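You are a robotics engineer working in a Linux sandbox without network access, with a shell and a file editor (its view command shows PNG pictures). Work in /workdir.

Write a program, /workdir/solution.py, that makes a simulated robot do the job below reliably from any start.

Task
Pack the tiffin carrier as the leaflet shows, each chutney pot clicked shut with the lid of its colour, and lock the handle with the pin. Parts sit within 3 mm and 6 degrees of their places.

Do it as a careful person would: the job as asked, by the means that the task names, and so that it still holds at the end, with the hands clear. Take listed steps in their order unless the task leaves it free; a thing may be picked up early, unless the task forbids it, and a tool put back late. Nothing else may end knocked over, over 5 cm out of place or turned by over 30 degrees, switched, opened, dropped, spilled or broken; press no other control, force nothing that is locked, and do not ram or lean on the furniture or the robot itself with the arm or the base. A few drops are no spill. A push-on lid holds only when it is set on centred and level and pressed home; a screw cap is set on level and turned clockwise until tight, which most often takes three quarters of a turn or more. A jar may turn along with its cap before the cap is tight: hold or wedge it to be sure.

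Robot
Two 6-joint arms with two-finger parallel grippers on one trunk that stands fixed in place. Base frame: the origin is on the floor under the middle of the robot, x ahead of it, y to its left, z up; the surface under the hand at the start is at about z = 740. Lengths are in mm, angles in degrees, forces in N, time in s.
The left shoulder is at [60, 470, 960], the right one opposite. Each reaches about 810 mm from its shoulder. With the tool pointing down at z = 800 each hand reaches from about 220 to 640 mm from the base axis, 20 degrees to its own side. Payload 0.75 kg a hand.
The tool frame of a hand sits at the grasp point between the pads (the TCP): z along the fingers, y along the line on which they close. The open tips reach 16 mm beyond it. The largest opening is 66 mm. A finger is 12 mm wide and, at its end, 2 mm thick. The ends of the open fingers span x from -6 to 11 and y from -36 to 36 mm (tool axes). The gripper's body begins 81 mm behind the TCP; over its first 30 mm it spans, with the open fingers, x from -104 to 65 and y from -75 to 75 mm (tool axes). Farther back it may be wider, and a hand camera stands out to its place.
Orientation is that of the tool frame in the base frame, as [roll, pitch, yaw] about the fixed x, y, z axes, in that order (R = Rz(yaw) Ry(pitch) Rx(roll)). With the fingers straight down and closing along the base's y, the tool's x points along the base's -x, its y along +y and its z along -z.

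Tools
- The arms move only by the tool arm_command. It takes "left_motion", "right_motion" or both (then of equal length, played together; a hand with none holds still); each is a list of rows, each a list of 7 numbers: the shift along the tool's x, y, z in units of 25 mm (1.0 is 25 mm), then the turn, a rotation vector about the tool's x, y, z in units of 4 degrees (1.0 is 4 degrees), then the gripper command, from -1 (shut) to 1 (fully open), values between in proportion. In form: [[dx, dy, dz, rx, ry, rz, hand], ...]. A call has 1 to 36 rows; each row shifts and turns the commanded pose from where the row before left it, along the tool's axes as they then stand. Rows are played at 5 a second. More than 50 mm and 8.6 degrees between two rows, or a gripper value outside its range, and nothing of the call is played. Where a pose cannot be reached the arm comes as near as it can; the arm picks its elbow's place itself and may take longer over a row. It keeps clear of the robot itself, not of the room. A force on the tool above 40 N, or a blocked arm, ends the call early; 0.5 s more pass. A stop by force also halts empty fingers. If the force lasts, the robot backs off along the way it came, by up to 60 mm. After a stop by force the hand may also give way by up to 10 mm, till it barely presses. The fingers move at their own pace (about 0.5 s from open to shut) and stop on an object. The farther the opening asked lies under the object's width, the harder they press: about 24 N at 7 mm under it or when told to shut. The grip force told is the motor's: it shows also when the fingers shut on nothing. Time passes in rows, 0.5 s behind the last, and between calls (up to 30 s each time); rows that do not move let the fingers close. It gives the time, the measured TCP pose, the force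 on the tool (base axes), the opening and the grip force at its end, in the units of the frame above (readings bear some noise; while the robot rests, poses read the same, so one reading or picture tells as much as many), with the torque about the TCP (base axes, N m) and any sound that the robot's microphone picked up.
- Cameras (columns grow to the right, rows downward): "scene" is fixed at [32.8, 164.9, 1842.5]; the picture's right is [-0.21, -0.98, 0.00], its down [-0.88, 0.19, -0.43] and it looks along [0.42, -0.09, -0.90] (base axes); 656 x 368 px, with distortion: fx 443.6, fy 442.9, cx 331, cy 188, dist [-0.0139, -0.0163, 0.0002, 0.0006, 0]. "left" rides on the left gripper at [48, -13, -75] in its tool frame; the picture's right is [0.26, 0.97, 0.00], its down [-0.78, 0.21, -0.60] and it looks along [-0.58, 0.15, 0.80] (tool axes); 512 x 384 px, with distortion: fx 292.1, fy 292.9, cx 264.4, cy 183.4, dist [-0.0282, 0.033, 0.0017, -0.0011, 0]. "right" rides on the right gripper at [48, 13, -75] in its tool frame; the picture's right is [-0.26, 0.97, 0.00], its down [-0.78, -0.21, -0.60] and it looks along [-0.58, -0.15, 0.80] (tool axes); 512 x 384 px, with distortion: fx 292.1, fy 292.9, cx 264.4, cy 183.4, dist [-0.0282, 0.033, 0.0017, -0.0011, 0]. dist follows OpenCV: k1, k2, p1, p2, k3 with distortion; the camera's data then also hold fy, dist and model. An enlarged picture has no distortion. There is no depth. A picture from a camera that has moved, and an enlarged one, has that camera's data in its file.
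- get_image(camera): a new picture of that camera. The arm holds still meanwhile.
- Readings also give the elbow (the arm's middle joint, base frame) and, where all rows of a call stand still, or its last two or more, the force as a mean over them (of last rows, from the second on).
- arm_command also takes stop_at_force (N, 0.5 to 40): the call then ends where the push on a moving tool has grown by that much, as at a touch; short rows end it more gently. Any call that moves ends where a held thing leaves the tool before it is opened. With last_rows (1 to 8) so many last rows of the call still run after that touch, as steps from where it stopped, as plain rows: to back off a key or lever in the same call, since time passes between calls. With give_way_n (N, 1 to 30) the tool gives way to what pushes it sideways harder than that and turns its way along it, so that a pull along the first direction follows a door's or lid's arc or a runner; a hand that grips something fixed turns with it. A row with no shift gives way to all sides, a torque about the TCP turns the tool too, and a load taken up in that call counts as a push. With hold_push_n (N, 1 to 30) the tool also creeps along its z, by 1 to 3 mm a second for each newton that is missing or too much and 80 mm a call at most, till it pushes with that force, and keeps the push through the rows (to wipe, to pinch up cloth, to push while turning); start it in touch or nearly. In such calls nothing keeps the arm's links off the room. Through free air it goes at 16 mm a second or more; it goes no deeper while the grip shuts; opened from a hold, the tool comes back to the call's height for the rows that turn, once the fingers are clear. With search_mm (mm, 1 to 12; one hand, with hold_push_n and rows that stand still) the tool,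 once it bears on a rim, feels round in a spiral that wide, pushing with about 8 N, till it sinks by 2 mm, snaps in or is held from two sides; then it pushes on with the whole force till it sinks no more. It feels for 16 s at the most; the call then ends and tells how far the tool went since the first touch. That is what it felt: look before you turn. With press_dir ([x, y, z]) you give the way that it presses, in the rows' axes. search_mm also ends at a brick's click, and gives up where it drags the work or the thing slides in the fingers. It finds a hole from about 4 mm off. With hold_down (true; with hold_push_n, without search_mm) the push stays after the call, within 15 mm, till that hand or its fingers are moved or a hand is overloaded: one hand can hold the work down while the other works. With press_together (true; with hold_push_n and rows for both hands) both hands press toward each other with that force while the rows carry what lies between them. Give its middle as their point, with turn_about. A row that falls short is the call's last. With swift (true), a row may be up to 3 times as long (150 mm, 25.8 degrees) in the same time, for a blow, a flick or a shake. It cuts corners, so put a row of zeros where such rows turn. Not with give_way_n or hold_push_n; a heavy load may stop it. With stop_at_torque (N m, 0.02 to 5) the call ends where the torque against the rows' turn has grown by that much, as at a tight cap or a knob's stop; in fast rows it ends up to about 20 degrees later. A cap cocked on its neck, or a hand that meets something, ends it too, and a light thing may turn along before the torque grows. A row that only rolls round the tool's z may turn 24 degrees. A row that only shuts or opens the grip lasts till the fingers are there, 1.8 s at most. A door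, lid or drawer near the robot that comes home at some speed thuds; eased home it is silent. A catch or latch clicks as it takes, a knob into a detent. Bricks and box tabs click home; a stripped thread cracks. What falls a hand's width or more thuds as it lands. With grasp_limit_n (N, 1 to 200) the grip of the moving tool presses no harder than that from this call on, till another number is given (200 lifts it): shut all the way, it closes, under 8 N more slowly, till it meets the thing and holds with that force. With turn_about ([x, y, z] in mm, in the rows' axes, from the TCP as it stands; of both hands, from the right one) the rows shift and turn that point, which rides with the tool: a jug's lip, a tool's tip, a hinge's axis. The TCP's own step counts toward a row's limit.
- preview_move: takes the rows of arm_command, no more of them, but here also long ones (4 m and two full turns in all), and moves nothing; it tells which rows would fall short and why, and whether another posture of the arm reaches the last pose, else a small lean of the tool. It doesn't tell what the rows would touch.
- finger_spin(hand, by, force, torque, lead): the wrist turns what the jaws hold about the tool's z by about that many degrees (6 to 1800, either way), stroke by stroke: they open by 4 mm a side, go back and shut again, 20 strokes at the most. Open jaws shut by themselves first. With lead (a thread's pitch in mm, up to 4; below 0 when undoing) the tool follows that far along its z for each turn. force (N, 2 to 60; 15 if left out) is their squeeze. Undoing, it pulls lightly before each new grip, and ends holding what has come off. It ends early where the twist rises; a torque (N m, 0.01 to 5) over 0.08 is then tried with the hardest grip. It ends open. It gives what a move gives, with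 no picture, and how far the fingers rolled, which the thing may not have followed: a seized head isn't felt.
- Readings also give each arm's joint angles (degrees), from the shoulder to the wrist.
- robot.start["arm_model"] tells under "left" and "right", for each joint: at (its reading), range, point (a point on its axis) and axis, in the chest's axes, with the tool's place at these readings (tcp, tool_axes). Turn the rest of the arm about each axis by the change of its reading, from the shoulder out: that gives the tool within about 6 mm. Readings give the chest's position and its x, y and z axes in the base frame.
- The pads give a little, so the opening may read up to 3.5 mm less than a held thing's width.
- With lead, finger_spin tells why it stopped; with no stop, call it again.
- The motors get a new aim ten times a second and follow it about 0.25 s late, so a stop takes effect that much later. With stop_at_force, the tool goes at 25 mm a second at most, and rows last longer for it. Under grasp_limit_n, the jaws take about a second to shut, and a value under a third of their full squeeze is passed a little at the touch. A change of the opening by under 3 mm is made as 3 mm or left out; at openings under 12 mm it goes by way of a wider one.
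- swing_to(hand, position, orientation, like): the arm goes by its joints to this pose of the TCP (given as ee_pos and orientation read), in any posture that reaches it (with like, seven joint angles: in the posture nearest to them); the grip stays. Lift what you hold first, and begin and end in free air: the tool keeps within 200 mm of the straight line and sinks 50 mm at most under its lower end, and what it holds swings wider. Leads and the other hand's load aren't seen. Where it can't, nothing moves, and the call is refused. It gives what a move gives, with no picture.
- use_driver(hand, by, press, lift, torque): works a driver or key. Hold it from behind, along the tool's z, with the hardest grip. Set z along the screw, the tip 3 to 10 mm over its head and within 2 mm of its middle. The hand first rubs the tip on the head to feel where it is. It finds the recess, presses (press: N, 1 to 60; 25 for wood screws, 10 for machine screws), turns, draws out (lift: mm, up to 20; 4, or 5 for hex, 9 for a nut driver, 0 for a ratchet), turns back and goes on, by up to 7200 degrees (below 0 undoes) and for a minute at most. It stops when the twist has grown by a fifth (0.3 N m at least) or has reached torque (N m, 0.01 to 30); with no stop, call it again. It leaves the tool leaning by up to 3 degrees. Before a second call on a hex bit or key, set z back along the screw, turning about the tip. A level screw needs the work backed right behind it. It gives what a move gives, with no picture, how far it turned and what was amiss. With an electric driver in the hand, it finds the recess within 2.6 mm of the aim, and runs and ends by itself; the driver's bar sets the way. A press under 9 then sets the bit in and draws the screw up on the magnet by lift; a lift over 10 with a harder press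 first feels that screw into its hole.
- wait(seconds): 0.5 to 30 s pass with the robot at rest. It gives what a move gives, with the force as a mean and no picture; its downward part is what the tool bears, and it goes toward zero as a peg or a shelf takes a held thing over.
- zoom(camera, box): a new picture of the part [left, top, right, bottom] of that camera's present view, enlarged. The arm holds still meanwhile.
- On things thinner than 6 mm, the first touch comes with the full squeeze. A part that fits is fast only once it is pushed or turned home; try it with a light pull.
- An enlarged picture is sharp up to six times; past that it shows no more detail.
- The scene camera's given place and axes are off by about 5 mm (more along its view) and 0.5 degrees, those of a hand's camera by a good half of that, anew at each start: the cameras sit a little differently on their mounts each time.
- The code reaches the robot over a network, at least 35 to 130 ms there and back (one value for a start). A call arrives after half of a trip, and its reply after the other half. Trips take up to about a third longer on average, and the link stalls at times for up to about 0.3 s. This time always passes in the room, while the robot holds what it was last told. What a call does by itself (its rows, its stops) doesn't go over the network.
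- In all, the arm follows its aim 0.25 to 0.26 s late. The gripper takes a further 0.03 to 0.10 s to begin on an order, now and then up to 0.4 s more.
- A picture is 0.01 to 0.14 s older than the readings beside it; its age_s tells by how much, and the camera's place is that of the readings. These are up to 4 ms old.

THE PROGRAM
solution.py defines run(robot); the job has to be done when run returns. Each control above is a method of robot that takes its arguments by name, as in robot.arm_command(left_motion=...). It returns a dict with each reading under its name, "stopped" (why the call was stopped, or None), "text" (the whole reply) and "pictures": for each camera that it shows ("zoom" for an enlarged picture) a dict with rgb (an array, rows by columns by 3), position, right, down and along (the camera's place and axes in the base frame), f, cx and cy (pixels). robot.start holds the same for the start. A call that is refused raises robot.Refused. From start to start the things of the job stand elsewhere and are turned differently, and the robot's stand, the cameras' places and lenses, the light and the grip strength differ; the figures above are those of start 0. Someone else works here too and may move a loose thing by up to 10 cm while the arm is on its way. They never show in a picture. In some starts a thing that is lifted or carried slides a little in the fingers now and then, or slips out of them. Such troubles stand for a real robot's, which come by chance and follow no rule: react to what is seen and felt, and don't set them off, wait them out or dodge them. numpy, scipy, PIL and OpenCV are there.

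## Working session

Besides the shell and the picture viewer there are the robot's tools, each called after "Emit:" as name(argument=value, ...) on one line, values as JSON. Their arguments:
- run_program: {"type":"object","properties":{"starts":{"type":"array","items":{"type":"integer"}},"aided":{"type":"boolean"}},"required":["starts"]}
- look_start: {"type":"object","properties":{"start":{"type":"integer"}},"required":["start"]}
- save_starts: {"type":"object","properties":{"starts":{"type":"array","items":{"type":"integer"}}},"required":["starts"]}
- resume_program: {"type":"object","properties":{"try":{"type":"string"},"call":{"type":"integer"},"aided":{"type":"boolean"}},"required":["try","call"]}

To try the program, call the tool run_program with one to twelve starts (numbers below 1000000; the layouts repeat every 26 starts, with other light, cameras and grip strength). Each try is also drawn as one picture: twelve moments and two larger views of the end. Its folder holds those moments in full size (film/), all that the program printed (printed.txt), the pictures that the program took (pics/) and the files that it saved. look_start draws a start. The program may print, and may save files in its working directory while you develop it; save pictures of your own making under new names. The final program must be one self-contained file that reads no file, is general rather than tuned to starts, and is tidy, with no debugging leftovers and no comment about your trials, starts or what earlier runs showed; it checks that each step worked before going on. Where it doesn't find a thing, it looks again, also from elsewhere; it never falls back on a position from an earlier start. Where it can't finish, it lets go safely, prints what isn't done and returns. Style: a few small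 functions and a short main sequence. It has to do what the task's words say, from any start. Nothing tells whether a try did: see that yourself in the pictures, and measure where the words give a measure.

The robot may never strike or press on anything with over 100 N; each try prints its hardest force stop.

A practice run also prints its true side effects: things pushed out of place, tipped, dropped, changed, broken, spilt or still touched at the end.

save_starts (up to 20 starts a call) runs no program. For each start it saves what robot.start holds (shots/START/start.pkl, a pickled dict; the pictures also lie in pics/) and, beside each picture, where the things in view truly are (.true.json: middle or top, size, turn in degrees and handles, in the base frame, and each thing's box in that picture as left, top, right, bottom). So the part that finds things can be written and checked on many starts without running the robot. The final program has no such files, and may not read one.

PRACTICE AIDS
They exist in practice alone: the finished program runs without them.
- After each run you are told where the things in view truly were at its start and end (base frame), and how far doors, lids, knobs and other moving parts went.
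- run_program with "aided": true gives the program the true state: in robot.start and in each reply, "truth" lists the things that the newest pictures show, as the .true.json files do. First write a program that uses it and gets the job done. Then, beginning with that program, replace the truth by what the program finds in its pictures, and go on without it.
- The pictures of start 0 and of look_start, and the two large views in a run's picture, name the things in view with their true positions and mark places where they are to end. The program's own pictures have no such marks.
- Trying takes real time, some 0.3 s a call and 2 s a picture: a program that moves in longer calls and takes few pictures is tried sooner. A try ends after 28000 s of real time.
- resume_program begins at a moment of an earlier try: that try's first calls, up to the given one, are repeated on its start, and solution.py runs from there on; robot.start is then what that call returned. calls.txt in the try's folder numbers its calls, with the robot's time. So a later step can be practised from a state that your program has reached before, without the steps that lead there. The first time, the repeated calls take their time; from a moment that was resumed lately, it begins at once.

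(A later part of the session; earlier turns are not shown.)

Emit:
run_program(starts=[130,131,132,133,134,135,136,137,138,139], aided=true)

```text
start 130: the program ran to its end; ended at 5504 s after 2087 calls; force stops 0; side effects: none; picture: runs/032_start130/film.png
truly, at the start (base frame, mm): tiffin carrier middle [545.0, 80.0, 827.0], turned -90.0 degrees; ribbed tin middle [397.0, 255.0, 764.0], turned 171.0 degrees; three well tin middle [407.0, 454.0, 764.0], turned -120.0 degrees; quartered tin middle [625.0, 411.0, 764.0], turned -175.0 degrees; cheela roll middle [713.0, -301.0, 753.0], turned -41.0 degrees; cheela roll middle [521.0, -383.0, 753.0], turned 14.0 degrees; cheela roll middle [503.0, -182.0, 761.0], turned -91.0 degrees; laddoo middle [385.0, -310.0, 764.0], turned -90.0 degrees; laddoo middle [330.0, -128.0, 756.0], turned -4.0 degrees; laddoo middle [555.0, -310.0, 764.0], turned -90.0 degrees; laddoo middle [562.0, -226.0, 764.0], turned -90.0 degrees; green chutney pot middle [493.0, -45.0, 753.0], turned 96.0 degrees; red chutney pot middle [408.0, -68.0, 753.0], turned 149.0 degrees; green chutney pot middle [317.0, -278.0, 753.0], turned 2.0 degrees; tiffin lid middle [562.0, 246.0, 749.0], turned -87.0 degrees; carrying handle middle [410.0, 59.0, 786.0], turned -90.0 degrees
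truly, at the end (base frame, mm): tiffin carrier middle [535.0, 91.0, 827.0], turned -82.0 degrees; ribbed tin middle [535.0, 92.0, 770.0], turned -82.0 degrees; three well tin middle [534.0, 93.0, 812.0], turned 98.0 degrees; quartered tin middle [534.0, 93.0, 854.0], turned -82.0 degrees; cheela roll middle [503.0, 89.0, 763.0], turned -80.0 degrees; laddoo middle [562.0, 71.0, 850.0], turned 26.0 degrees; red chutney pot middle [533.0, 93.0, 805.0], turned 139.0 degrees; tiffin lid middle [534.0, 92.0, 881.0], turned -58.0 degrees; carrying handle middle [536.0, 93.0, 917.0], turned -82.0 degrees; tiffin pin middle [550.0, 81.0, 898.0], turned -5.0 degrees; green pot lid middle [539.0, 55.0, 818.0], turned -8.0 degrees; purple kulfi mould middle [420.0, -515.0, 782.0], turned -90.0 degrees; green kulfi mould middle [420.0, -440.0, 782.0], turned -90.0 degrees; bow handle middle [418.0, -715.0, 804.0], turned -90.0 degrees; tiffin leaflet middle [745.0, 30.0, 873.0], turned -90.0 degrees; holed deck middle [372.0, -715.0, 762.0], turned -90.0 degrees
EXC the pin could not be packed
calls 2087 real 4886 cpu 261

start 131: the program ran to its end; ended at 3404 s after 1074 calls; force stops 0; side effects: none; picture: runs/032_start131/film.png
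truly, at the start (base frame, mm): tiffin carrier middle [511.0, 193.0, 827.0], turned -91.0 degrees; ribbed tin middle [360.0, 360.0, 764.0], turned -90.0 degrees; three well tin middle [321.0, 533.0, 764.0], turned -87.0 degrees; quartered tin middle [502.0, 552.0, 764.0], turned 45.0 degrees; cheela roll middle [468.0, -17.0, 753.0], turned 96.0 degrees; cheela roll middle [478.0, -97.0, 761.0], turned 22.0 degrees; cheela roll middle [316.0, -201.0, 761.0], turned -162.0 degrees; laddoo middle [393.0, -281.0, 756.0], turned 45.0 degrees; laddoo middle [410.0, -210.0, 764.0], turned -90.0 degrees; laddoo middle [505.0, -210.0, 764.0], turned -90.0 degrees; laddoo middle [406.0, 21.0, 756.0], turned -180.0 degrees; green chutney pot middle [305.0, 29.0, 753.0], turned 36.0 degrees; red chutney pot middle [579.0, -97.0, 753.0], turned 2.0 degrees; green chutney pot middle [388.0, -33.0, 753.0], turned -89.0 degrees; tiffin lid middle [511.0, 349.0, 749.0], turned -87.0 degrees; carrying handle middle [371.0, 154.0, 786.0], turned -101.0 degrees
truly, at the end (base frame, mm): tiffin carrier middle [510.0, 192.0, 827.0], turned -91.0 degrees; ribbed tin middle [511.0, 193.0, 770.0], turned -91.0 degrees; three well tin middle [510.0, 194.0, 812.0], turned 88.0 degrees; quartered tin middle [510.0, 195.0, 854.0], turned -91.0 degrees; cheela roll middle [541.0, 193.0, 763.0], turned -91.0 degrees; laddoo middle [535.0, 168.0, 850.0], turned -174.0 degrees; green chutney pot middle [509.0, 156.0, 805.0], turned 30.0 degrees; green chutney pot middle [511.0, 233.0, 805.0], turned 58.0 degrees; tiffin lid middle [510.0, 194.0, 881.0], turned 1.0 degrees; carrying handle middle [509.0, 193.0, 917.0], turned -91.0 degrees; tiffin pin middle [511.0, 182.0, 898.0], turned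 179.0 degrees; green pot lid middle [511.0, 233.0, 817.0], turned 27.0 degrees; red pot lid middle [510.0, 195.0, 817.0], turned 147.0 degrees; green pot lid middle [509.0, 156.0, 817.0], turned 72.0 degrees; bow handle middle [368.0, -615.0, 804.0], turned -90.0 degrees; holed deck middle [322.0, -615.0, 762.0], turned -90.0 degrees
calls 1074 real 3043 cpu 135

start 132: the program ran to its end; ended at 3509 s after 1155 calls; force stops 0; side effects: none; picture: runs/032_start132/film.png
truly, at the start (base frame, mm): tiffin carrier middle [487.0, 76.0, 827.0], turned -93.0 degrees; ribbed tin middle [360.0, 260.0, 764.0], turned -90.0 degrees; three well tin middle [376.0, 463.0, 764.0], turned -88.0 degrees; quartered tin middle [555.0, 456.0, 764.0], turned -172.0 degrees; cheela roll middle [274.0, -194.0, 753.0], turned -97.0 degrees; cheela roll middle [400.0, -271.0, 761.0], turned -94.0 degrees; cheela roll middle [426.0, -362.0, 758.0], turned -52.0 degrees; laddoo middle [335.0, -310.0, 764.0], turned -90.0 degrees; laddoo middle [684.0, -336.0, 756.0], turned -80.0 degrees; laddoo middle [505.0, -310.0, 764.0], turned -90.0 degrees; laddoo middle [547.0, -123.0, 756.0], turned -140.0 degrees; green chutney pot middle [372.0, -76.0, 753.0], turned 161.0 degrees; red chutney pot middle [550.0, -40.0, 753.0], turned -104.0 degrees; green chutney pot middle [305.0, -64.0, 753.0], turned -65.0 degrees; tiffin lid middle [516.0, 273.0, 749.0], turned -94.0 degrees; carrying handle middle [350.0, 63.0, 786.0], turned -97.0 degrees
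truly, at the end (base frame, mm): tiffin carrier middle [487.0, 76.0, 827.0], turned -92.0 degrees; ribbed tin middle [486.0, 76.0, 770.0], turned -93.0 degrees; three well tin middle [487.0, 76.0, 812.0], turned 88.0 degrees; quartered tin middle [487.0, 75.0, 854.0], turned 88.0 degrees; green chutney pot middle [487.0, 115.0, 805.0], turned -51.0 degrees; red chutney pot middle [486.0, 76.0, 805.0], turned 7.0 degrees; green chutney pot middle [485.0, 38.0, 805.0], turned -65.0 degrees; tiffin lid middle [486.0, 76.0, 881.0], turned 34.0 degrees; carrying handle middle [486.0, 77.0, 917.0], turned -92.0 degrees; tiffin pin middle [487.0, 64.0, 898.0], turned -3.0 degrees; red pot lid middle [486.0, 76.0, 817.0], turned -107.0 degrees; purple kulfi mould middle [370.0, -515.0, 782.0], turned -90.0 degrees; green kulfi mould middle [370.0, -440.0, 782.0], turned -90.0 degrees; bow handle middle [368.0, -715.0, 804.0], turned -90.0 degrees; orange kulfi mould middle [465.0, -515.0, 782.0], turned -90.0 degrees; holed deck middle [322.0, -715.0, 762.0], turned -90.0 degrees
calls 1155 real 3037 cpu 132

start 133: the program ran to its end; ended at 4563 s after 1701 calls; force stops 0; side effects: none; picture: runs/032_start133/film.png
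truly, at the start (base frame, mm): tiffin carrier middle [481.0, 177.0, 827.0], turned -88.0 degrees; ribbed tin middle [364.0, 365.0, 764.0], turned -90.0 degrees; three well tin middle [335.0, 547.0, 764.0], turned -94.0 degrees; quartered tin middle [540.0, 536.0, 764.0], turned 35.0 degrees; cheela roll middle [552.0, -40.0, 753.0], turned -109.0 degrees; cheela roll middle [358.0, -109.0, 761.0], turned 170.0 degrees; cheela roll middle [301.0, -181.0, 761.0], turned -153.0 degrees; laddoo middle [332.0, -280.0, 756.0], turned 40.0 degrees; laddoo middle [588.0, -117.0, 756.0], turned 126.0 degrees; laddoo middle [505.0, -210.0, 764.0], turned -90.0 degrees; laddoo middle [637.0, -263.0, 756.0], turned -77.0 degrees; green chutney pot middle [413.0, 55.0, 753.0], turned 3.0 degrees; red chutney pot middle [478.0, 56.0, 753.0], turned 98.0 degrees; green chutney pot middle [319.0, -28.0, 753.0], turned -161.0 degrees; tiffin lid middle [507.0, 354.0, 749.0], turned -87.0 degrees; carrying handle middle [339.0, 157.0, 786.0], turned -92.0 degrees
truly, at the end (base frame, mm): tiffin carrier middle [492.0, 173.0, 827.0], turned -78.0 degrees; ribbed tin middle [491.0, 174.0, 770.0], turned -78.0 degrees; three well tin middle [491.0, 173.0, 812.0], turned 102.0 degrees; quartered tin middle [491.0, 173.0, 854.0], turned -78.0 degrees; green chutney pot middle [498.0, 136.0, 805.0], turned -56.0 degrees; red chutney pot middle [490.0, 173.0, 805.0], turned 119.0 degrees; tiffin lid middle [491.0, 172.0, 881.0], turned -85.0 degrees; carrying handle middle [492.0, 174.0, 917.0], turned -78.0 degrees; tiffin pin middle [507.0, 153.0, 898.0], turned -2.0 degrees; red pot lid middle [490.0, 173.0, 817.0], turned 98.0 degrees; bow handle middle [368.0, -615.0, 804.0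], turned -90.0 degrees; holed deck middle [322.0, -615.0, 762.0], turned -90.0 degrees; purple kulfi mould middle [370.0, -415.0, 782.0], turned -90.0 degrees; deck rest middle [340.0, -615.0, 752.0], turned -90.0 degrees; tiffin leaflet middle [699.0, 180.0, 873.0], turned -90.0 degrees; green kulfi mould middle [370.0, -340.0, 782.0], turned -90.0 degrees
EXC the pin could not be packed
calls 1701 real 4226 cpu 282

start 134: the program ran to its end; ended at 3783 s after 1269 calls; force stops 2, the hardest at 42 N; side effects: st green broken; st green was pushed out of place; picture: runs/032_start134/film.png
truly, at the start (base frame, mm): tiffin carrier middle [559.0, 73.0, 827.0], turned -87.0 degrees; ribbed tin middle [390.0, 261.0, 764.0], turned -87.0 degrees; three well tin middle [495.0, 445.0, 764.0], turned -83.0 degrees; quartered tin middle [672.0, 412.0, 764.0], turned -98.0 degrees; cheela roll middle [335.0, -214.0, 760.0], turned -167.0 degrees; cheela roll middle [626.0, -392.0, 753.0], turned 79.0 degrees; cheela roll middle [649.0, -233.0, 753.0], turned 167.0 degrees; laddoo middle [345.0, -408.0, 756.0], turned 109.0 degrees; laddoo middle [454.0, -313.0, 764.0], turned -88.0 degrees; laddoo middle [548.0, -309.0, 764.0], turned -88.0 degrees; laddoo middle [552.0, -225.0, 764.0], turned -88.0 degrees; green chutney pot middle [434.0, -126.0, 753.0], turned -89.0 degrees; red chutney pot middle [732.0, -278.0, 753.0], turned 37.0 degrees; green chutney pot middle [345.0, -108.0, 753.0], turned 23.0 degrees; tiffin lid middle [550.0, 241.0, 749.0], turned -80.0 degrees; carrying handle middle [405.0, 51.0, 786.0], turned -87.0 degrees
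truly, at the end (base frame, mm): tiffin carrier middle [527.0, 94.0, 827.0], turned -88.0 degrees; ribbed tin middle [526.0, 94.0, 770.0], turned 92.0 degrees; three well tin middle [527.0, 93.0, 812.0], turned -87.0 degrees; quartered tin middle [672.0, 412.0, 764.0], turned -98.0 degrees; laddoo middle [345.0, -408.0, 756.0], turned 109.0 degrees; laddoo middle [454.0, -313.0, 764.0], turned -88.0 degrees; laddoo middle [548.0, -309.0, 764.0], turned -88.0 degrees; laddoo middle [552.0, -225.0, 764.0], turned -88.0 degrees; green chutney pot middle [526.0, 132.0, 805.0], turned 84.0 degrees; red chutney pot middle [527.0, 94.0, 805.0], turned 149.0 degrees; tiffin lid middle [550.0, 241.0, 749.0], turned -80.0 degrees; carrying handle middle [405.0, 51.0, 786.0], turned -87.0 degrees; tiffin pin middle [356.0, 48.0, 763.0], turned 3.0 degrees; green pot lid middle [495.0, 113.0, 801.0], turned 93.0 degrees; red pot lid middle [550.0, -127.0, 745.0], turned -80.0 degrees; green pot lid middle [526.0, 132.0, 817.0], turned 136.0 degrees
EXC the green lid could not be packed
calls 1269 real 3408 cpu 113

start 135: the program ran to its end; ended at 4592 s after 1746 calls; force stops 0; side effects: none; picture: runs/032_start135/film.png
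truly, at the start (base frame, mm): tiffin carrier middle [507.0, 126.0, 827.0], turned -95.0 degrees; ribbed tin middle [362.0, 327.0, 764.0], turned 0.0 degrees; three well tin middle [361.0, 506.0, 764.0], turned 115.0 degrees; quartered tin middle [617.0, 501.0, 764.0], turned -151.0 degrees; cheela roll middle [508.0, -5.0, 753.0], turned 136.0 degrees; cheela roll middle [394.0, -155.0, 761.0], turned -145.0 degrees; cheela roll middle [492.0, -100.0, 757.0], turned 139.0 degrees; laddoo middle [688.0, -167.0, 756.0], turned -34.0 degrees; laddoo middle [556.0, -345.0, 756.0], turned 48.0 degrees; laddoo middle [577.0, -258.0, 756.0], turned 180.0 degrees; laddoo middle [512.0, -176.0, 764.0], turned -90.0 degrees; green chutney pot middle [411.0, -23.0, 753.0], turned 80.0 degrees; red chutney pot middle [597.0, -170.0, 753.0], turned 149.0 degrees; green chutney pot middle [340.0, -83.0, 753.0], turned -98.0 degrees; tiffin lid middle [518.0, 302.0, 749.0], turned -90.0 degrees; carrying handle middle [361.0, 105.0, 786.0], turned -104.0 degrees
truly, at the end (base frame, mm): tiffin carrier middle [524.0, 120.0, 827.0], turned -77.0 degrees; ribbed tin middle [523.0, 121.0, 770.0], turned -77.0 degrees; three well tin middle [524.0, 122.0, 812.0], turned 102.0 degrees; quartered tin middle [524.0, 122.0, 854.0], turned -78.0 degrees; cheela roll middle [554.0, 126.0, 763.0], turned 103.0 degrees; laddoo middle [543.0, 150.0, 850.0], turned -15.0 degrees; green chutney pot middle [533.0, 84.0, 805.0], turned 66.0 degrees; green chutney pot middle [516.0, 159.0, 805.0], turned 66.0 degrees; tiffin lid middle [524.0, 121.0, 881.0], turned -83.0 degrees; carrying handle middle [538.0, 117.0, 924.0], turned -83.0 degrees; tiffin pin middle [314.0, 118.0, 763.0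], turned -14.0 degrees; red pot lid middle [525.0, 121.0, 817.0], turned -86.0 degrees; bow handle middle [368.0, -665.0, 804.0], turned -90.0 degrees; purple kulfi mould middle [370.0, -465.0, 782.0], turned -90.0 degrees; holed deck middle [322.0, -665.0, 762.0], turned -90.0 degrees; green kulfi mould middle [370.0, -390.0, 782.0], turned -90.0 degrees
EXC the pin could not be packed
calls 1746 real 4016 cpu 231

start 136: the program ran to its end; ended at 3613 s after 1161 calls; force stops 0; side effects: none; picture: runs/032_start136/film.png
truly, at the start (base frame, mm): tiffin carrier middle [482.0, 139.0, 827.0], turned -90.0 degrees; ribbed tin middle [345.0, 326.0, 764.0], turned -54.0 degrees; three well tin middle [370.0, 518.0, 764.0], turned -88.0 degrees; quartered tin middle [693.0, 412.0, 764.0], turned -7.0 degrees; cheela roll middle [421.0, -164.0, 761.0], turned -38.0 degrees; cheela roll middle [505.0, -181.0, 761.0], turned -7.0 degrees; laddoo middle [326.0, -255.0, 764.0], turned -91.0 degrees; laddoo middle [430.0, -332.0, 756.0], turned -67.0 degrees; laddoo middle [445.0, -66.0, 756.0], turned 78.0 degrees; laddoo middle [610.0, -211.0, 756.0], turned -93.0 degrees; green chutney pot middle [330.0, -60.0, 753.0], turned -80.0 degrees; red chutney pot middle [388.0, -38.0, 753.0], turned -78.0 degrees; green chutney pot middle [458.0, 13.0, 753.0], turned 84.0 degrees; tiffin lid middle [518.0, 302.0, 749.0], turned -90.0 degrees; carrying handle middle [360.0, 109.0, 786.0], turned -90.0 degrees; tiffin pin middle [311.0, 109.0, 763.0], turned 0.0 degrees
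truly, at the end (base frame, mm): tiffin carrier middle [480.0, 139.0, 827.0], turned -90.0 degrees; ribbed tin middle [479.0, 140.0, 770.0], turned -89.0 degrees; three well tin middle [479.0, 141.0, 812.0], turned 90.0 degrees; quartered tin middle [480.0, 141.0, 854.0], turned -89.0 degrees; cheela roll middle [447.0, 141.0, 763.0], turned -89.0 degrees; laddoo middle [506.0, 115.0, 850.0], turned 81.0 degrees; green chutney pot middle [479.0, 103.0, 805.0], turned -108.0 degrees; red chutney pot middle [478.0, 142.0, 805.0], turned -85.0 degrees; tiffin lid middle [480.0, 141.0, 881.0], turned -48.0 degrees; carrying handle middle [480.0, 140.0, 917.0], turned -89.0 degrees; tiffin pin middle [479.0, 130.0, 898.0], turned -180.0 degrees; green pot lid middle [478.0, 179.0, 817.0], turned 46.0 degrees; bow handle middle [368.0, -665.0, 804.0], turned -90.0 degrees; purple kulfi mould middle [370.0, -465.0, 782.0], turned -90.0 degrees; holed deck middle [322.0, -665.0, 762.0], turned -90.0 degrees; green kulfi mould middle [370.0, -390.0, 782.0], turned -90.0 degrees
calls 1161 real 3100 cpu 158

start 137: the program ran to its end; ended at 3644 s after 1189 calls; force stops 0; side effects: none; picture: runs/032_start137/film.png
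truly, at the start (base frame, mm): tiffin carrier middle [482.0, 116.0, 827.0], turned -88.0 degrees; ribbed tin middle [348.0, 304.0, 764.0], turned -88.0 degrees; three well tin middle [369.0, 494.0, 764.0], turned 3.0 degrees; quartered tin middle [633.0, 494.0, 764.0], turned -59.0 degrees; cheela roll middle [311.0, -103.0, 753.0], turned 172.0 degrees; cheela roll middle [267.0, -295.0, 753.0], turned -90.0 degrees; cheela roll middle [444.0, -324.0, 753.0], turned 23.0 degrees; laddoo middle [705.0, -185.0, 756.0], turned 163.0 degrees; laddoo middle [600.0, -115.0, 756.0], turned 88.0 degrees; laddoo middle [309.0, -375.0, 756.0], turned -136.0 degrees; laddoo middle [512.0, -176.0, 764.0], turned -90.0 degrees; green chutney pot middle [541.0, -69.0, 753.0], turned 147.0 degrees; red chutney pot middle [296.0, -21.0, 753.0], turned 92.0 degrees; green chutney pot middle [475.0, -65.0, 753.0], turned 49.0 degrees; tiffin lid middle [506.0, 305.0, 749.0], turned -91.0 degrees; carrying handle middle [357.0, 100.0, 786.0], turned -96.0 degrees
truly, at the end (base frame, mm): tiffin carrier middle [482.0, 116.0, 827.0], turned -88.0 degrees; ribbed tin middle [481.0, 117.0, 770.0], turned -88.0 degrees; three well tin middle [480.0, 117.0, 812.0], turned -88.0 degrees; quartered tin middle [480.0, 117.0, 854.0], turned -89.0 degrees; cheela roll middle [449.0, 117.0, 763.0], turned 92.0 degrees; laddoo middle [455.0, 141.0, 850.0], turned -13.0 degrees; red chutney pot middle [480.0, 117.0, 805.0], turned 94.0 degrees; tiffin lid middle [480.0, 117.0, 881.0], turned -49.0 degrees; carrying handle middle [482.0, 117.0, 917.0], turned -88.0 degrees; tiffin pin middle [482.0, 108.0, 898.0], turned -179.0 degrees; green pot lid middle [480.0, 79.0, 818.0], turned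 -11.0 degrees; green pot lid middle [478.0, 156.0, 817.0], turned -115.0 degrees; bow handle middle [368.0, -665.0, 804.0], turned -90.0 degrees; purple kulfi mould middle [370.0, -465.0, 782.0], turned -90.0 degrees; holed deck middle [322.0, -665.0, 762.0], turned -90.0 degrees; green kulfi mould middle [370.0, -390.0, 782.0], turned -90.0 degrees
calls 1189 real 3169 cpu 154

start 138: the program ran to its end; ended at 2841 s after 933 calls; force stops 0; side effects: none; picture: runs/032_start138/film.png
truly, at the start (base frame, mm): tiffin carrier middle [479.0, 241.0, 827.0], turned -94.0 degrees; ribbed tin middle [356.0, 415.0, 764.0], turned -87.0 degrees; three well tin middle [362.0, 628.0, 764.0], turned -91.0 degrees; quartered tin middle [549.0, 579.0, 764.0], turned 91.0 degrees; cheela roll middle [362.0, -251.0, 753.0], turned 36.0 degrees; cheela roll middle [403.0, -145.0, 761.0], turned -170.0 degrees; cheela roll middle [469.0, -82.0, 761.0], turned 19.0 degrees; laddoo middle [305.0, -165.0, 764.0], turned -91.0 degrees; laddoo middle [529.0, 16.0, 756.0], turned 174.0 degrees; laddoo middle [475.0, -169.0, 764.0], turned -91.0 degrees; laddoo middle [458.0, 26.0, 756.0], turned 111.0 degrees; green chutney pot middle [394.0, 21.0, 753.0], turned -89.0 degrees; red chutney pot middle [340.0, 63.0, 753.0], turned -104.0 degrees; green chutney pot middle [273.0, 26.0, 753.0], turned -32.0 degrees; tiffin lid middle [518.0, 402.0, 749.0], turned -90.0 degrees; carrying handle middle [344.0, 216.0, 786.0], turned -87.0 degrees
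truly, at the end (base frame, mm): tiffin carrier middle [479.0, 240.0, 827.0], turned -94.0 degrees; ribbed tin middle [480.0, 240.0, 770.0], turned -94.0 degrees; three well tin middle [479.0, 240.0, 812.0], turned 86.0 degrees; quartered tin middle [479.0, 240.0, 854.0], turned 86.0 degrees; laddoo middle [503.0, 214.0, 850.0], turned 67.0 degrees; green chutney pot middle [481.0, 279.0, 805.0], turned 48.0 degrees; red chutney pot middle [478.0, 241.0, 805.0], turned -129.0 degrees; tiffin lid middle [479.0, 241.0, 881.0], turned -104.0 degrees; carrying handle middle [478.0, 241.0, 917.0], turned -94.0 degrees; tiffin pin middle [478.0, 230.0, 898.0], turned 176.0 degrees; green pot lid middle [481.0, 279.0, 818.0], turned 9.0 degrees; bow handle middle [368.0, -565.0, 804.0], turned -90.0 degrees; holed deck middle [322.0, -565.0, 762.0], turned -90.0 degrees; deck rest middle [340.0, -565.0, 752.0], turned -90.0 degrees; purple kulfi mould middle [370.0, -365.0, 782.0], turned -90.0 degrees; green kulfi mould middle [370.0, -290.0, 782.0], turned -90.0 degrees
calls 933 real 2523 cpu 127

start 139: the program ran to its end; ended at 3287 s after 1082 calls; force stops 0; side effects: none; picture: runs/032_start139/film.png
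truly, at the start (base frame, mm): tiffin carrier middle [508.0, 108.0, 827.0], turned -95.0 degrees; ribbed tin middle [371.0, 329.0, 764.0], turned -95.0 degrees; three well tin middle [356.0, 525.0, 764.0], turned 12.0 degrees; quartered tin middle [646.0, 490.0, 764.0], turned 163.0 degrees; cheela roll middle [266.0, -144.0, 753.0], turned 90.0 degrees; cheela roll middle [451.0, -153.0, 761.0], turned 68.0 degrees; cheela roll middle [535.0, -55.0, 753.0], turned -179.0 degrees; laddoo middle [298.0, -363.0, 756.0], turned -59.0 degrees; laddoo middle [410.0, -260.0, 764.0], turned -90.0 degrees; laddoo middle [627.0, -322.0, 756.0], turned 158.0 degrees; laddoo middle [327.0, -21.0, 756.0], turned -79.0 degrees; green chutney pot middle [345.0, -78.0, 753.0], turned -33.0 degrees; red chutney pot middle [273.0, -24.0, 753.0], turned -147.0 degrees; green chutney pot middle [633.0, -239.0, 753.0], turned -22.0 degrees; tiffin lid middle [518.0, 302.0, 749.0], turned -90.0 degrees; carrying handle middle [364.0, 119.0, 786.0], turned -85.0 degrees
truly, at the end (base frame, mm): tiffin carrier middle [508.0, 107.0, 827.0], turned -95.0 degrees; ribbed tin middle [507.0, 109.0, 770.0], turned -94.0 degrees; three well tin middle [507.0, 109.0, 812.0], turned -95.0 degrees; quartered tin middle [507.0, 108.0, 854.0], turned 85.0 degrees; cheela roll middle [506.0, 110.0, 763.0], turned -94.0 degrees; laddoo middle [530.0, 80.0, 850.0], turned -73.0 degrees; green chutney pot middle [503.0, 72.0, 805.0], turned -65.0 degrees; tiffin lid middle [507.0, 107.0, 881.0], turned 125.0 degrees; carrying handle middle [507.0, 108.0, 917.0], turned -95.0 degrees; tiffin pin middle [506.0, 97.0, 898.0], turned 175.0 degrees; red pot lid middle [506.0, 109.0, 818.0], turned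 -100.0 degrees; bow handle middle [368.0, -665.0, 804.0], turned -90.0 degrees; purple kulfi mould middle [370.0, -465.0, 782.0], turned -90.0 degrees; holed deck middle [322.0, -665.0, 762.0], turned -90.0 degrees; green kulfi mould middle [370.0, -390.0, 782.0], turned -90.0 degrees; deck rest middle [340.0, -665.0, 752.0], turned -90.0 degrees
calls 1082 real 3029 cpu 132
```

```bash
cd /workdir; for s in 130 133 135; do echo == $s; grep -n -E "PLAN (pin|handle)|SEEN (pin|handle|tiffin)|thread_pin|PRINT|FOUND|SLIDE" runs/032_start$s/notes.txt | tail -n +1 | awk '/PLAN handle/{f=1} f' | cut -c1-260 | head -24; done
```

```text
== 130
617:[985] PLAN handle left 0.09 l0 t20 d0 [403.8  61.6 761.5] -> [519.1  98.8 890.4]
633:[1020] SEEN handle [-0.6 -1.1 -2.3] [ 0.   0.  -0.7] 0.81 misfit 0.52 in carrier [-0.6 -1.1] [([1.0, -1.0, 177.0], 0.0, 0)]
635:[1021] PLAN pin right 0.15 l15 t0 d0 [354.2  72.7 764.2] -> [518.8  98.8 899.2]
651:[1054]   thread_pin 0 yaw 88.63 [[0.5, -0.6, 1.8], [-0.2, -0.9, 1.4], [0.8, -0.5, 0.6], [0.8, -0.9, -0.1], [-0.2, 0.3, -1.1], [0.4, -0.1, 0.8], [1.3, 1.3, 0.4], [0.1, 0.1, 0.4], [12.2, 6.3, 3.1]]
663:[1076]   thread_pin 0 yaw 89.26 [[0.6, 0.2, 0.7], [-0.2, 0.0, -0.6], [0.2, -1.5, 0.6], [0.3, -1.0, 0.3], [0.3, -0.1, -0.5], [-0.2, -1.0, -0.4], [-0.2, -1.0, -0.4], [0.7, 0.0, -0.1], [7.2, 3.0, 1.1]]
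673:[1097]   thread_pin 1 yaw 88.12 [[0.6, -0.2, -1.3], [-0.1, -0.3, -0.2], [-0.4, -0.1, 0.6], [-0.5, -0.1, -0.8], [-1.0, -0.2, -0.4], [-1.3, 0.0, -2.5], [-0.9, -0.1, -1.0], [-1.3, -0.3, -1.4], [7.3, 6.5, 0.6]]
683:[1121]   thread_pin 1 yaw 87.95 [[-1.0, -0.0, -0.6], [0.1, -0.4, 0.4], [1.0, -0.3, -0.3], [1.0, 0.2, -2.0], [0.5, 0.5, -2.1], [0.7, -0.6, -3.7], [0.7, -0.1, -2.5], [0.7, -0.2, -2.3], [6.1, 3.8, -0.7]]
693:[1140]   thread_pin 0 yaw 87.08 [[-0.6, -0.4, -1.1], [-0.1, -1.1, 0.4], [0.2, -0.7, -0.7], [0.4, 0.4, -0.8], [0.6, -0.2, 0.4], [-0.8, -0.8, 0.2], [-0.4, -0.8, 0.1], [0.6, 0.2, -0.3], [7.1, 3.6, -0.4]]
703:[1166]   thread_pin 2 yaw 86.44 [[0.2, -0.2, 0.8], [1.8, 0.6, -0.3], [0.9, 0.8, -0.5], [0.9, 1.7, -1.3], [0.3, 0.1, -2.8], [14.7, 12.3, -1.4], [6.0, 4.7, -2.7], [1.1, 0.3, -2.5], [1.8, 1.0, -1.3]]
739:[1172] SEEN pin [-37.    2.2  -0.7] [ 0.   0.  11.2] 0.24 misfit 14.26 in carrier [-37.    2.2] []
740:[1172] PLAN pin right 0.15 l15 t0 d0 [514.6  62.  898.1] -> [519.1  98.9 898.8]
747:[1191] PRINT the pin is not in the hand
756:[1280] FOUND pin None []
763:[1358] PRINT the pin is not in sight
769:[1436] FOUND pin None []
776:[1514] PRINT the carrier is not in sight
782:[1592] FOUND pin None []
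787:[1601] PRINT the pin is not in sight
793:[1679] FOUND pin None []
798:[1688] PRINT the pin is not in sight
804:[1766] FOUND pin None []
811:[1844] PRINT the pin is not in sight
817:[1922] FOUND pin None []
824:[2000] PRINT the carrier is not in sight
== 133
1113:[899] PLAN handle left 0.05 l-5 t0 d0 [339.2 159.7 761.6] -> [481.9 180.6 890.8]
1129:[930] SEEN handle [1.  0.7 0.1] [0.  0.  0.1] 0.88 misfit 0.50 in carrier [1.  0.7] [([1.0, 1.0, 177.0], 0.0, 0)]
1131:[931] PLAN pin right 0.16 l15 t0 d0 [290.2 172.5 764.1] -> [481.  179.9 898.8]
1147:[971]   thread_pin 1 yaw 93.10 [[0.2, -1.0, 0.7], [-0.7, -0.1, -0.1], [0.4, -0.3, -0.4], [-0.5, -0.2, 0.1], [-1.0, 0.1, -0.4], [0.0, -0.2, -0.6], [0.3, -0.5, -0.9], [-0.2, -0.3, 1.3], [4.3, 4.2, 1.2]]
1159:[998]   thread_pin 1 yaw 94.48 [[-0.9, -0.9, 1.2], [-0.0, 0.6, -0.3], [0.1, -1.0, -0.5], [0.4, -0.1, -1.7], [-0.7, -1.1, -0.7], [-0.2, -0.8, -1.4], [0.9, -0.5, -0.8], [0.5, -0.9, -1.7], [4.0, 2.7, -0.1]]
1171:[1029]   thread_pin 1 yaw 93.02 [[1.0, 0.2, 0.5], [0.3, -0.3, -0.1], [1.1, -1.2, -0.2], [-0.0, -0.4, -1.0], [0.5, -0.1, -1.0], [1.3, 0.4, -1.4], [1.6, 0.1, 0.8], [0.5, 0.1, -0.7], [4.1, 2.1, -0.8]]
1183:[1061]   thread_pin 2 yaw 94.07 [[-0.0, 0.9, -0.9], [-0.4, 0.6, -1.0], [0.6, 0.0, 0.4], [-0.2, 0.2, 0.1], [0.8, -0.0, -0.9], [12.9, 11.3, 1.3], [12.4, 11.5, 0.7], [-0.8, -1.1, 0.6], [-1.5, -1.3, 0.3]]
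1219:[1067] SEEN pin [ 4.5 -7.4  0.5] [0.  0.  0.1] 0.54 misfit 2.53 in carrier [ 4.5 -7.4] []
1223:[1070] SLIDE pin [ 4.5 -7.4  0. ]
1228:[1090] PRINT something is in the right hand's way
1235:[1169] FOUND pin None []
1240:[1178] PRINT the pin is not in sight
1246:[1256] FOUND pin None []
1251:[1265] PRINT the pin is not in sight
1257:[1343] FOUND pin None []
1262:[1352] PRINT the pin is not in sight
1268:[1430] FOUND pin None []
1273:[1439] PRINT the pin is not in sight
1279:[1517] FOUND pin None []
1284:[1526] PRINT the pin is not in sight
1290:[1604] FOUND pin None []
1295:[1613] PRINT the pin is not in sight
1301:[1692] FOUND pin None []
1306:[1701] PRINT the pin is not in sight
== 135
582:[962] PLAN handle left 0.06 l0 t10 d0 [357.2 105.5 761.6] -> [503.  127.  890.9]
598:[994] SEEN handle [-0.4  0.9 -1.5] [ 0.   0.  -0.3] 0.88 misfit 0.39 in carrier [-0.4  0.9] [([1.0, 1.0, 177.0], 0.0, 0)]
600:[995] PLAN pin right 0.16 l15 t0 d0 [311.4 128.1 764.3] -> [502.6 127.  898.8]
618:[1032]   thread_pin 0 yaw 87.44 [[-0.9, 0.1, 1.4], [0.6, -0.3, 2.1], [0.2, -0.5, 1.5], [0.1, -0.9, 1.2], [1.0, 0.6, 0.8], [-0.5, -1.1, 0.5], [-0.5, 0.6, -0.5], [0.1, 0.2, 0.2], [3.4, 2.0, -0.3]]
630:[1061]   thread_pin 1 yaw 87.36 [[-0.5, 1.1, -0.4], [0.3, 0.2, 0.2], [0.5, 0.8, -0.1], [0.8, 0.9, -0.3], [-0.2, 0.2, -1.3], [-1.4, -0.2, -1.7], [-1.1, -0.7, -2.0], [-1.7, -0.4, -1.9], [7.1, 7.1, -1.1]]
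642:[1080]   thread_pin 0 yaw 87.36 [[-0.5, 2.9, -1.9], [-0.7, 3.1, -0.2], [-0.8, 1.0, -0.4], [0.9, -0.4, 1.0], [1.5, 0.9, -0.4], [0.2, 0.0, -0.8], [-0.1, -0.5, -0.8], [-0.1, 0.2, -0.4], [9.3, 5.0, 1.3]]
652:[1098]   thread_pin 0 yaw 87.36 [[0.6, 0.2, 0.1], [0.8, -0.5, 0.8], [0.7, 0.3, -0.5], [0.6, 0.8, -1.6], [-0.2, 0.2, -0.4], [-0.4, 0.2, -0.7], [-0.8, -1.2, 0.2], [-0.4, 0.5, -0.6], [9.1, 6.6, 1.3]]
662:[1123]   thread_pin 1 yaw 87.15 [[0.6, 0.8, -0.3], [0.4, 0.5, -0.7], [0.3, -0.6, -1.9], [0.6, -0.8, -0.9], [1.5, -0.7, -1.2], [1.0, -0.1, -1.7], [13.2, 13.0, -4.5], [14.3, 11.8, -1.3], [12.0, 10.7, 1.2]]
664:[1127] PRINT the carrier is not where it was
670:[1145] FOUND pin [312.  129.7 763.9] []
677:[1223] PRINT the carrier is not in sight
681:[1232] FOUND pin [312.4 130.4 764.2] []
688:[1310] PRINT the carrier is not in sight
692:[1319] FOUND pin [312.2 130.5 764. ] []
699:[1397] PRINT the carrier is not in sight
703:[1406] FOUND pin [312.1 129.7 763.3] []
710:[1484] PRINT the carrier is not in sight
714:[1493] FOUND pin [312.2 129.7 762.2] []
721:[1571] PRINT the carrier is not in sight
725:[1581] FOUND pin [312.1 130.1 764.3] []
732:[1659] PRINT the carrier is not in sight
736:[1668] FOUND pin [312.2 130.3 763.1] []
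743:[1746] PRINT the carrier is not in sight
744:[1746] PRINT EXC the pin could not be packed
```

```bash
cd /workdir; for d in runs/032_start*; do echo $d $(grep -E "thread_pin" $d/notes.txt | awk '{print $3}' | tr '\n' ' ') $(grep -E "PLAN pin" $d/notes.txt | head -1 | cut -d' ' -f4-7); done; for d in runs/02[6-9]_start*; do echo $d $(grep -E "thread_pin" $d/notes.txt | awk '{print $3}' | tr '\n' ' ')  $(grep -E "PLAN pin" $d/notes.txt | head -1 | cut -d' ' -f4-7); done; sed -n 598,745p runs/032_start135/notes.txt | cut -c1-150 | grep -v jaws | head -80
```

```text
runs/032_start130 0 0 1 1 0 2 right 0.15 l15 t0
runs/032_start131 2 right 0.22 l15 t0
runs/032_start132 2 right 0.13 l15 t0
runs/032_start133 1 1 1 2 right 0.16 l15 t0
runs/032_start134
runs/032_start135 0 1 0 0 1 right 0.16 l15 t0
runs/032_start136 0 2 right 0.14 l15 t0
runs/032_start137 0 0 0 2 right 0.14 l15 t0
runs/032_start138 2 left 0.27 l15 t0
runs/032_start139 2 right 0.15 l15 t0
runs/026_start11
runs/026_start5 right 0.12 l15 t0
runs/027_start31 right 0.12 l15 t0
runs/027_start37 right 0.15 l15 t0
runs/028_start26 right 0.14 l15 t0
runs/028_start28 right 0.13 l15 t0
runs/028_start30 right 0.13 l15 t0
runs/028_start33 right 0.12 l15 t0
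runs/028_start35 right 0.14 l15 t0
runs/028_start38
runs/028_start57 right 0.16 l15 t0
runs/028_start63 right 0.17 l15 t0
runs/029_start78 2 right 0.14 l15 t0
runs/029_start79 0 0 1 1 2 right 0.22 l15 t0
runs/029_start80 0 1 1 0 2 right 0.13 l15 t0
runs/029_start81 2 right 0.19 l15 t0
runs/029_start82 2 right 0.15 l15 t0
runs/029_start84
runs/029_start86
runs/029_start87 0 0 0 2 right 0.14 l15 t0
runs/029_start88
runs/029_start90 2 right 0.21 l15 t0
[994] SEEN handle [-0.4  0.9 -1.5] [ 0.   0.  -0.3] 0.88 misfit 0.39 in carrier [-0.4  0.9] [([1.0, 1.0, 177.0], 0.0, 0)]
[995] checkpoint handle t 2942.50
[995] PLAN pin right 0.16 l15 t0 d0 [311.4 128.1 764.3] -> [502.6 127.  898.8]
[1000]   fit#374 closed carrier  0.60 [ 0.7  1.6 -0.2] [0.  0.  0.2]
[1000]   fit#375 closed carrier  0.62 [-0.   0.  -0.2] [ 0.   0.  -0.1]
[1004]   fit#376 pin hand 0.89 [-0.7 -0.4 -0.6] [ 0.   0.  -0.1]
[1008]   fit#377 pin hand 0.82 [-0.2 -0.  -0.5] [ 0.  0. -0.]
[1013]   fit#378 pin hand 0.89 [-0.6 -0.9 -0.9] [-0.6  0.  -0.1]
[1014] checkpoint holding pin t 2999.80
[1016]   fit#379 pin hand 0.35 [-0.1 -0.8  0.4] [0.  0.8 0.4]
[1017]   fit#380 tip hand 0.48 [0. 0. 0.] [-0. -0. -0.]
[1019]   fit#381 pin hand 0.37 [ 0.1 -1.5  0. ] [-0.1  0.6  0.1]
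[1020]   fit#382 tip hand 0.48 [ 0. -0. -0.] [0.  0.1 0.1]
[1028]   fit#383 holes  0.27 [-0.1 -0.  -0.4] [ 0.   0.  -0.2]
[1028]   fit#384 holes  0.28 [-0. -0.  0.] [0.  0.  0.3]
[1028]   fit#385 holes  0.57 [-0.4  0.1  0.8] [ 0.   0.  -0.2]
[1028]   fit#386 holes  0.65 [ 0.6 -0.   0.8] [0.  0.  0.6]
[1028]   fit#387 holes  0.45 [0.5 0.  0.6] [ 0.  0. -0.]
[1032]   thread_pin 0 yaw 87.44 [[-0.9, 0.1, 1.4], [0.6, -0.3, 2.1], [0.2, -0.5, 1.5], [0.1, -0.9, 1.2], [1.0, 0.6, 0.8], [-0.5, -1.1, 0.5], [-0.5, 0.
[1035]   fit#388 closed carrier  0.44 [ 1.4 -0.1  0. ] [ 0.   0.  -0.1]
[1035]   fit#389 closed carrier  0.46 [0.2 0.1 0.1] [ 0.   0.  -0.3]
[1037]   fit#390 pin hand 0.67 [0.8 1.3 0.8] [0.3 0.2 0.3]
[1038]   fit#391 tip hand 0.39 [-0.  0.  0.] [ 0.  -0.1 -0.2]
[1040]   fit#392 pin hand 0.70 [0.9 1.3 0.7] [ 0.3 -0.2  0.4]
[1041]   fit#393 tip hand 0.46 [0. 0. 0.] [-0.  -0.1 -0.3]
[1046]   fit#394 holes  0.31 [ 0.5 -0.1 -0.3] [ 0.   0.  -0.2]
[1046]   fit#395 holes  0.32 [-0.2  0.   0.1] [0. 0. 0.]
[1046]   fit#396 holes  0.61 [-0.6  0.1 -0.2] [ 0.   0.  -0.3]
[1046]   fit#397 holes  0.65 [0.2 0.  0. ] [0.  0.  0.3]
[1046]   fit#398 holes  0.40 [-0.7  0.1 -0.4] [ 0.   0.  -0.1]
[1061]   thread_pin 1 yaw 87.36 [[-0.5, 1.1, -0.4], [0.3, 0.2, 0.2], [0.5, 0.8, -0.1], [0.8, 0.9, -0.3], [-0.2, 0.2, -1.3], [-1.4, -0.2, -1.7], [-1.1,
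[1065]   fit#399 closed carrier  0.38 [ 3.4 -1.7 -0.1] [0.  0.  1.5]
[1065]   fit#400 closed carrier  0.36 [ 2.7 -1.   0. ] [0.  0.  0.6]
[1067]   fit#401 pin hand 0.67 [1.2 0.1 2.1] [0.2 0.2 0.4]
[1068]   fit#402 tip hand 0.48 [ 0.  0. -0.] [ 0. -0. -0.]
[1070]   fit#403 pin hand 0.49 [1.3 0.  1.9] [0.2 0.2 0.3]
[1071]   fit#404 tip hand 0.63 [0. 0. 0.] [-0.  -0.2  0.1]
[1077]   fit#405 holes  0.44 [-0.9  0.1  0.4] [0.  0.  0.3]
[1077]   fit#406 holes  0.50 [-0.4  0.  -0. ] [ 0.   0.  -0.1]
[1077]   fit#407 holes  0.44 [-0.1 -0.  -0.1] [0.  0.  0.1]
[1077]   fit#408 holes  0.37 [-0.   0.  -0.2] [0. 0. 0.]
[1077]   fit#409 holes  0.35 [ 0.2  0.  -0.2] [ 0.   0.  -0.2]
[1080]   thread_pin 0 yaw 87.36 [[-0.5, 2.9, -1.9], [-0.7, 3.1, -0.2], [-0.8, 1.0, -0.4], [0.9, -0.4, 1.0], [1.5, 0.9, -0.4], [0.2, 0.0, -0.8], [-0.1,
[1083]   fit#410 closed carrier  0.38 [ 3.3 -1.3 -0.1] [0.  0.  1.6]
[1083]   fit#411 closed carrier  0.35 [ 2.6 -0.8 -0.1] [0.  0.  0.6]
[1085]   fit#412 pin hand 0.68 [-0.2  0.1  0.2] [-0.3 -0.1 -0.6]
[1086]   fit#413 tip hand 0.36 [0. 0. 0.] [ 0.  -0.  -0.1]
[1092]   fit#414 holes  0.29 [ 0.1 -0.   0.2] [ 0.   0.  -0.3]
[1092]   fit#415 holes  0.46 [-0.4  0.   0.3] [0.  0.  0.1]
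[1092]   fit#416 holes  0.47 [-0.1 -0.   0.2] [0.  0.  0.1]
[1092]   fit#417 holes  0.36 [-0.   0.  -0.2] [ 0.   0.  -0.2]
[1092]   fit#418 holes  0.38 [ 0.6 -0.  -0.1] [ 0.   0.  -0.2]
[1098]   thread_pin 0 yaw 87.36 [[0.6, 0.2, 0.1], [0.8, -0.5, 0.8], [0.7, 0.3, -0.5], [0.6, 0.8, -1.6], [-0.2, 0.2, -0.4], [-0.4, 0.2, -0.7], [-0.8, -
[1101]   fit#419 closed carrier  0.40 [ 3.5 -1.4 -0. ] [0.  0.  1.7]
[1101]   fit#420 closed carrier  0.32 [ 2.7 -1.  -0.1] [0.  0.  0.5]
[1103]   fit#421 pin hand 0.58 [-0.1 -0.   0.1] [-0.1  0.4 -0.3]
[1104]   fit#422 tip hand 0.46 [0. 0. 0.] [-0.  -0.1 -0.1]
[1109]   fit#423 holes  0.37 [-0.5  0.1  0.2] [0.  0.  0.2]
[1109]   fit#424 holes  0.52 [-0.2  0.  -0.2] [ 0.   0.  -0.2]
[1109]   fit#425 holes  0.48 [ 0.2 -0.   0.2] [ 0.   0.  -0.3]
[1109]   fit#426 holes  0.42 [ 0.2 -0.   0.1] [ 0.  0. -0.]
[1109]   fit#427 holes  0.36 [-0.3  0.  -0.1] [ 0.  0. -0.]
[1123]   thread_pin 1 yaw 87.15 [[0.6, 0.8, -0.3], [0.4, 0.5, -0.7], [0.3, -0.6, -1.9], [0.6, -0.8, -0.9], [1.5, -0.7, -1.2], [1.0, -0.1, -1.7], [13.2
[1127]   fit#428 closed carrier  0.08 [-2.1 -1.6 -0.1] [0.  0.  0.2]
[1127] PRINT the carrier is not where it was
[1131]   fit#429 pin hand 0.76 [ 1.4 -0.1 -0.6] [ 0.8 -0.   0.8]
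[1145] FOUND pin [312.  129.7 763.9] []
[1154]   fit#430 closed carrier  0.07 [ 5.7  0.1 -0.3] [0.  0.  1.4]
[1223] PRINT the carrier is not in sight
[1232] FOUND pin [312.4 130.4 764.2] []
[1241]   fit#431 closed carrier  0.06 [ 5.2  0.4 -0.2] [0.  0.  1.5]
[1310] PRINT the carrier is not in sight
[1319] FOUND pin [312.2 130.5 764. ] []
[1328]   fit#432 closed carrier  0.07 [ 5.4  0.1 -0.4] [0.  0.  1.6]
[1397] PRINT the carrier is not in sight
[1406] FOUND pin [312.1 129.7 763.3] []
[1415]   fit#433 closed carrier  0.07 [ 5.3  0.2 -0.4] [0.  0.  2.9]
[1484] PRINT the carrier is not in sight
[1493] FOUND pin [312.2 129.7 762.2] []
[1502]   fit#434 closed carrier  0.08 [ 6.6  0.3 -0.2] [0.  0.  0.9]
```

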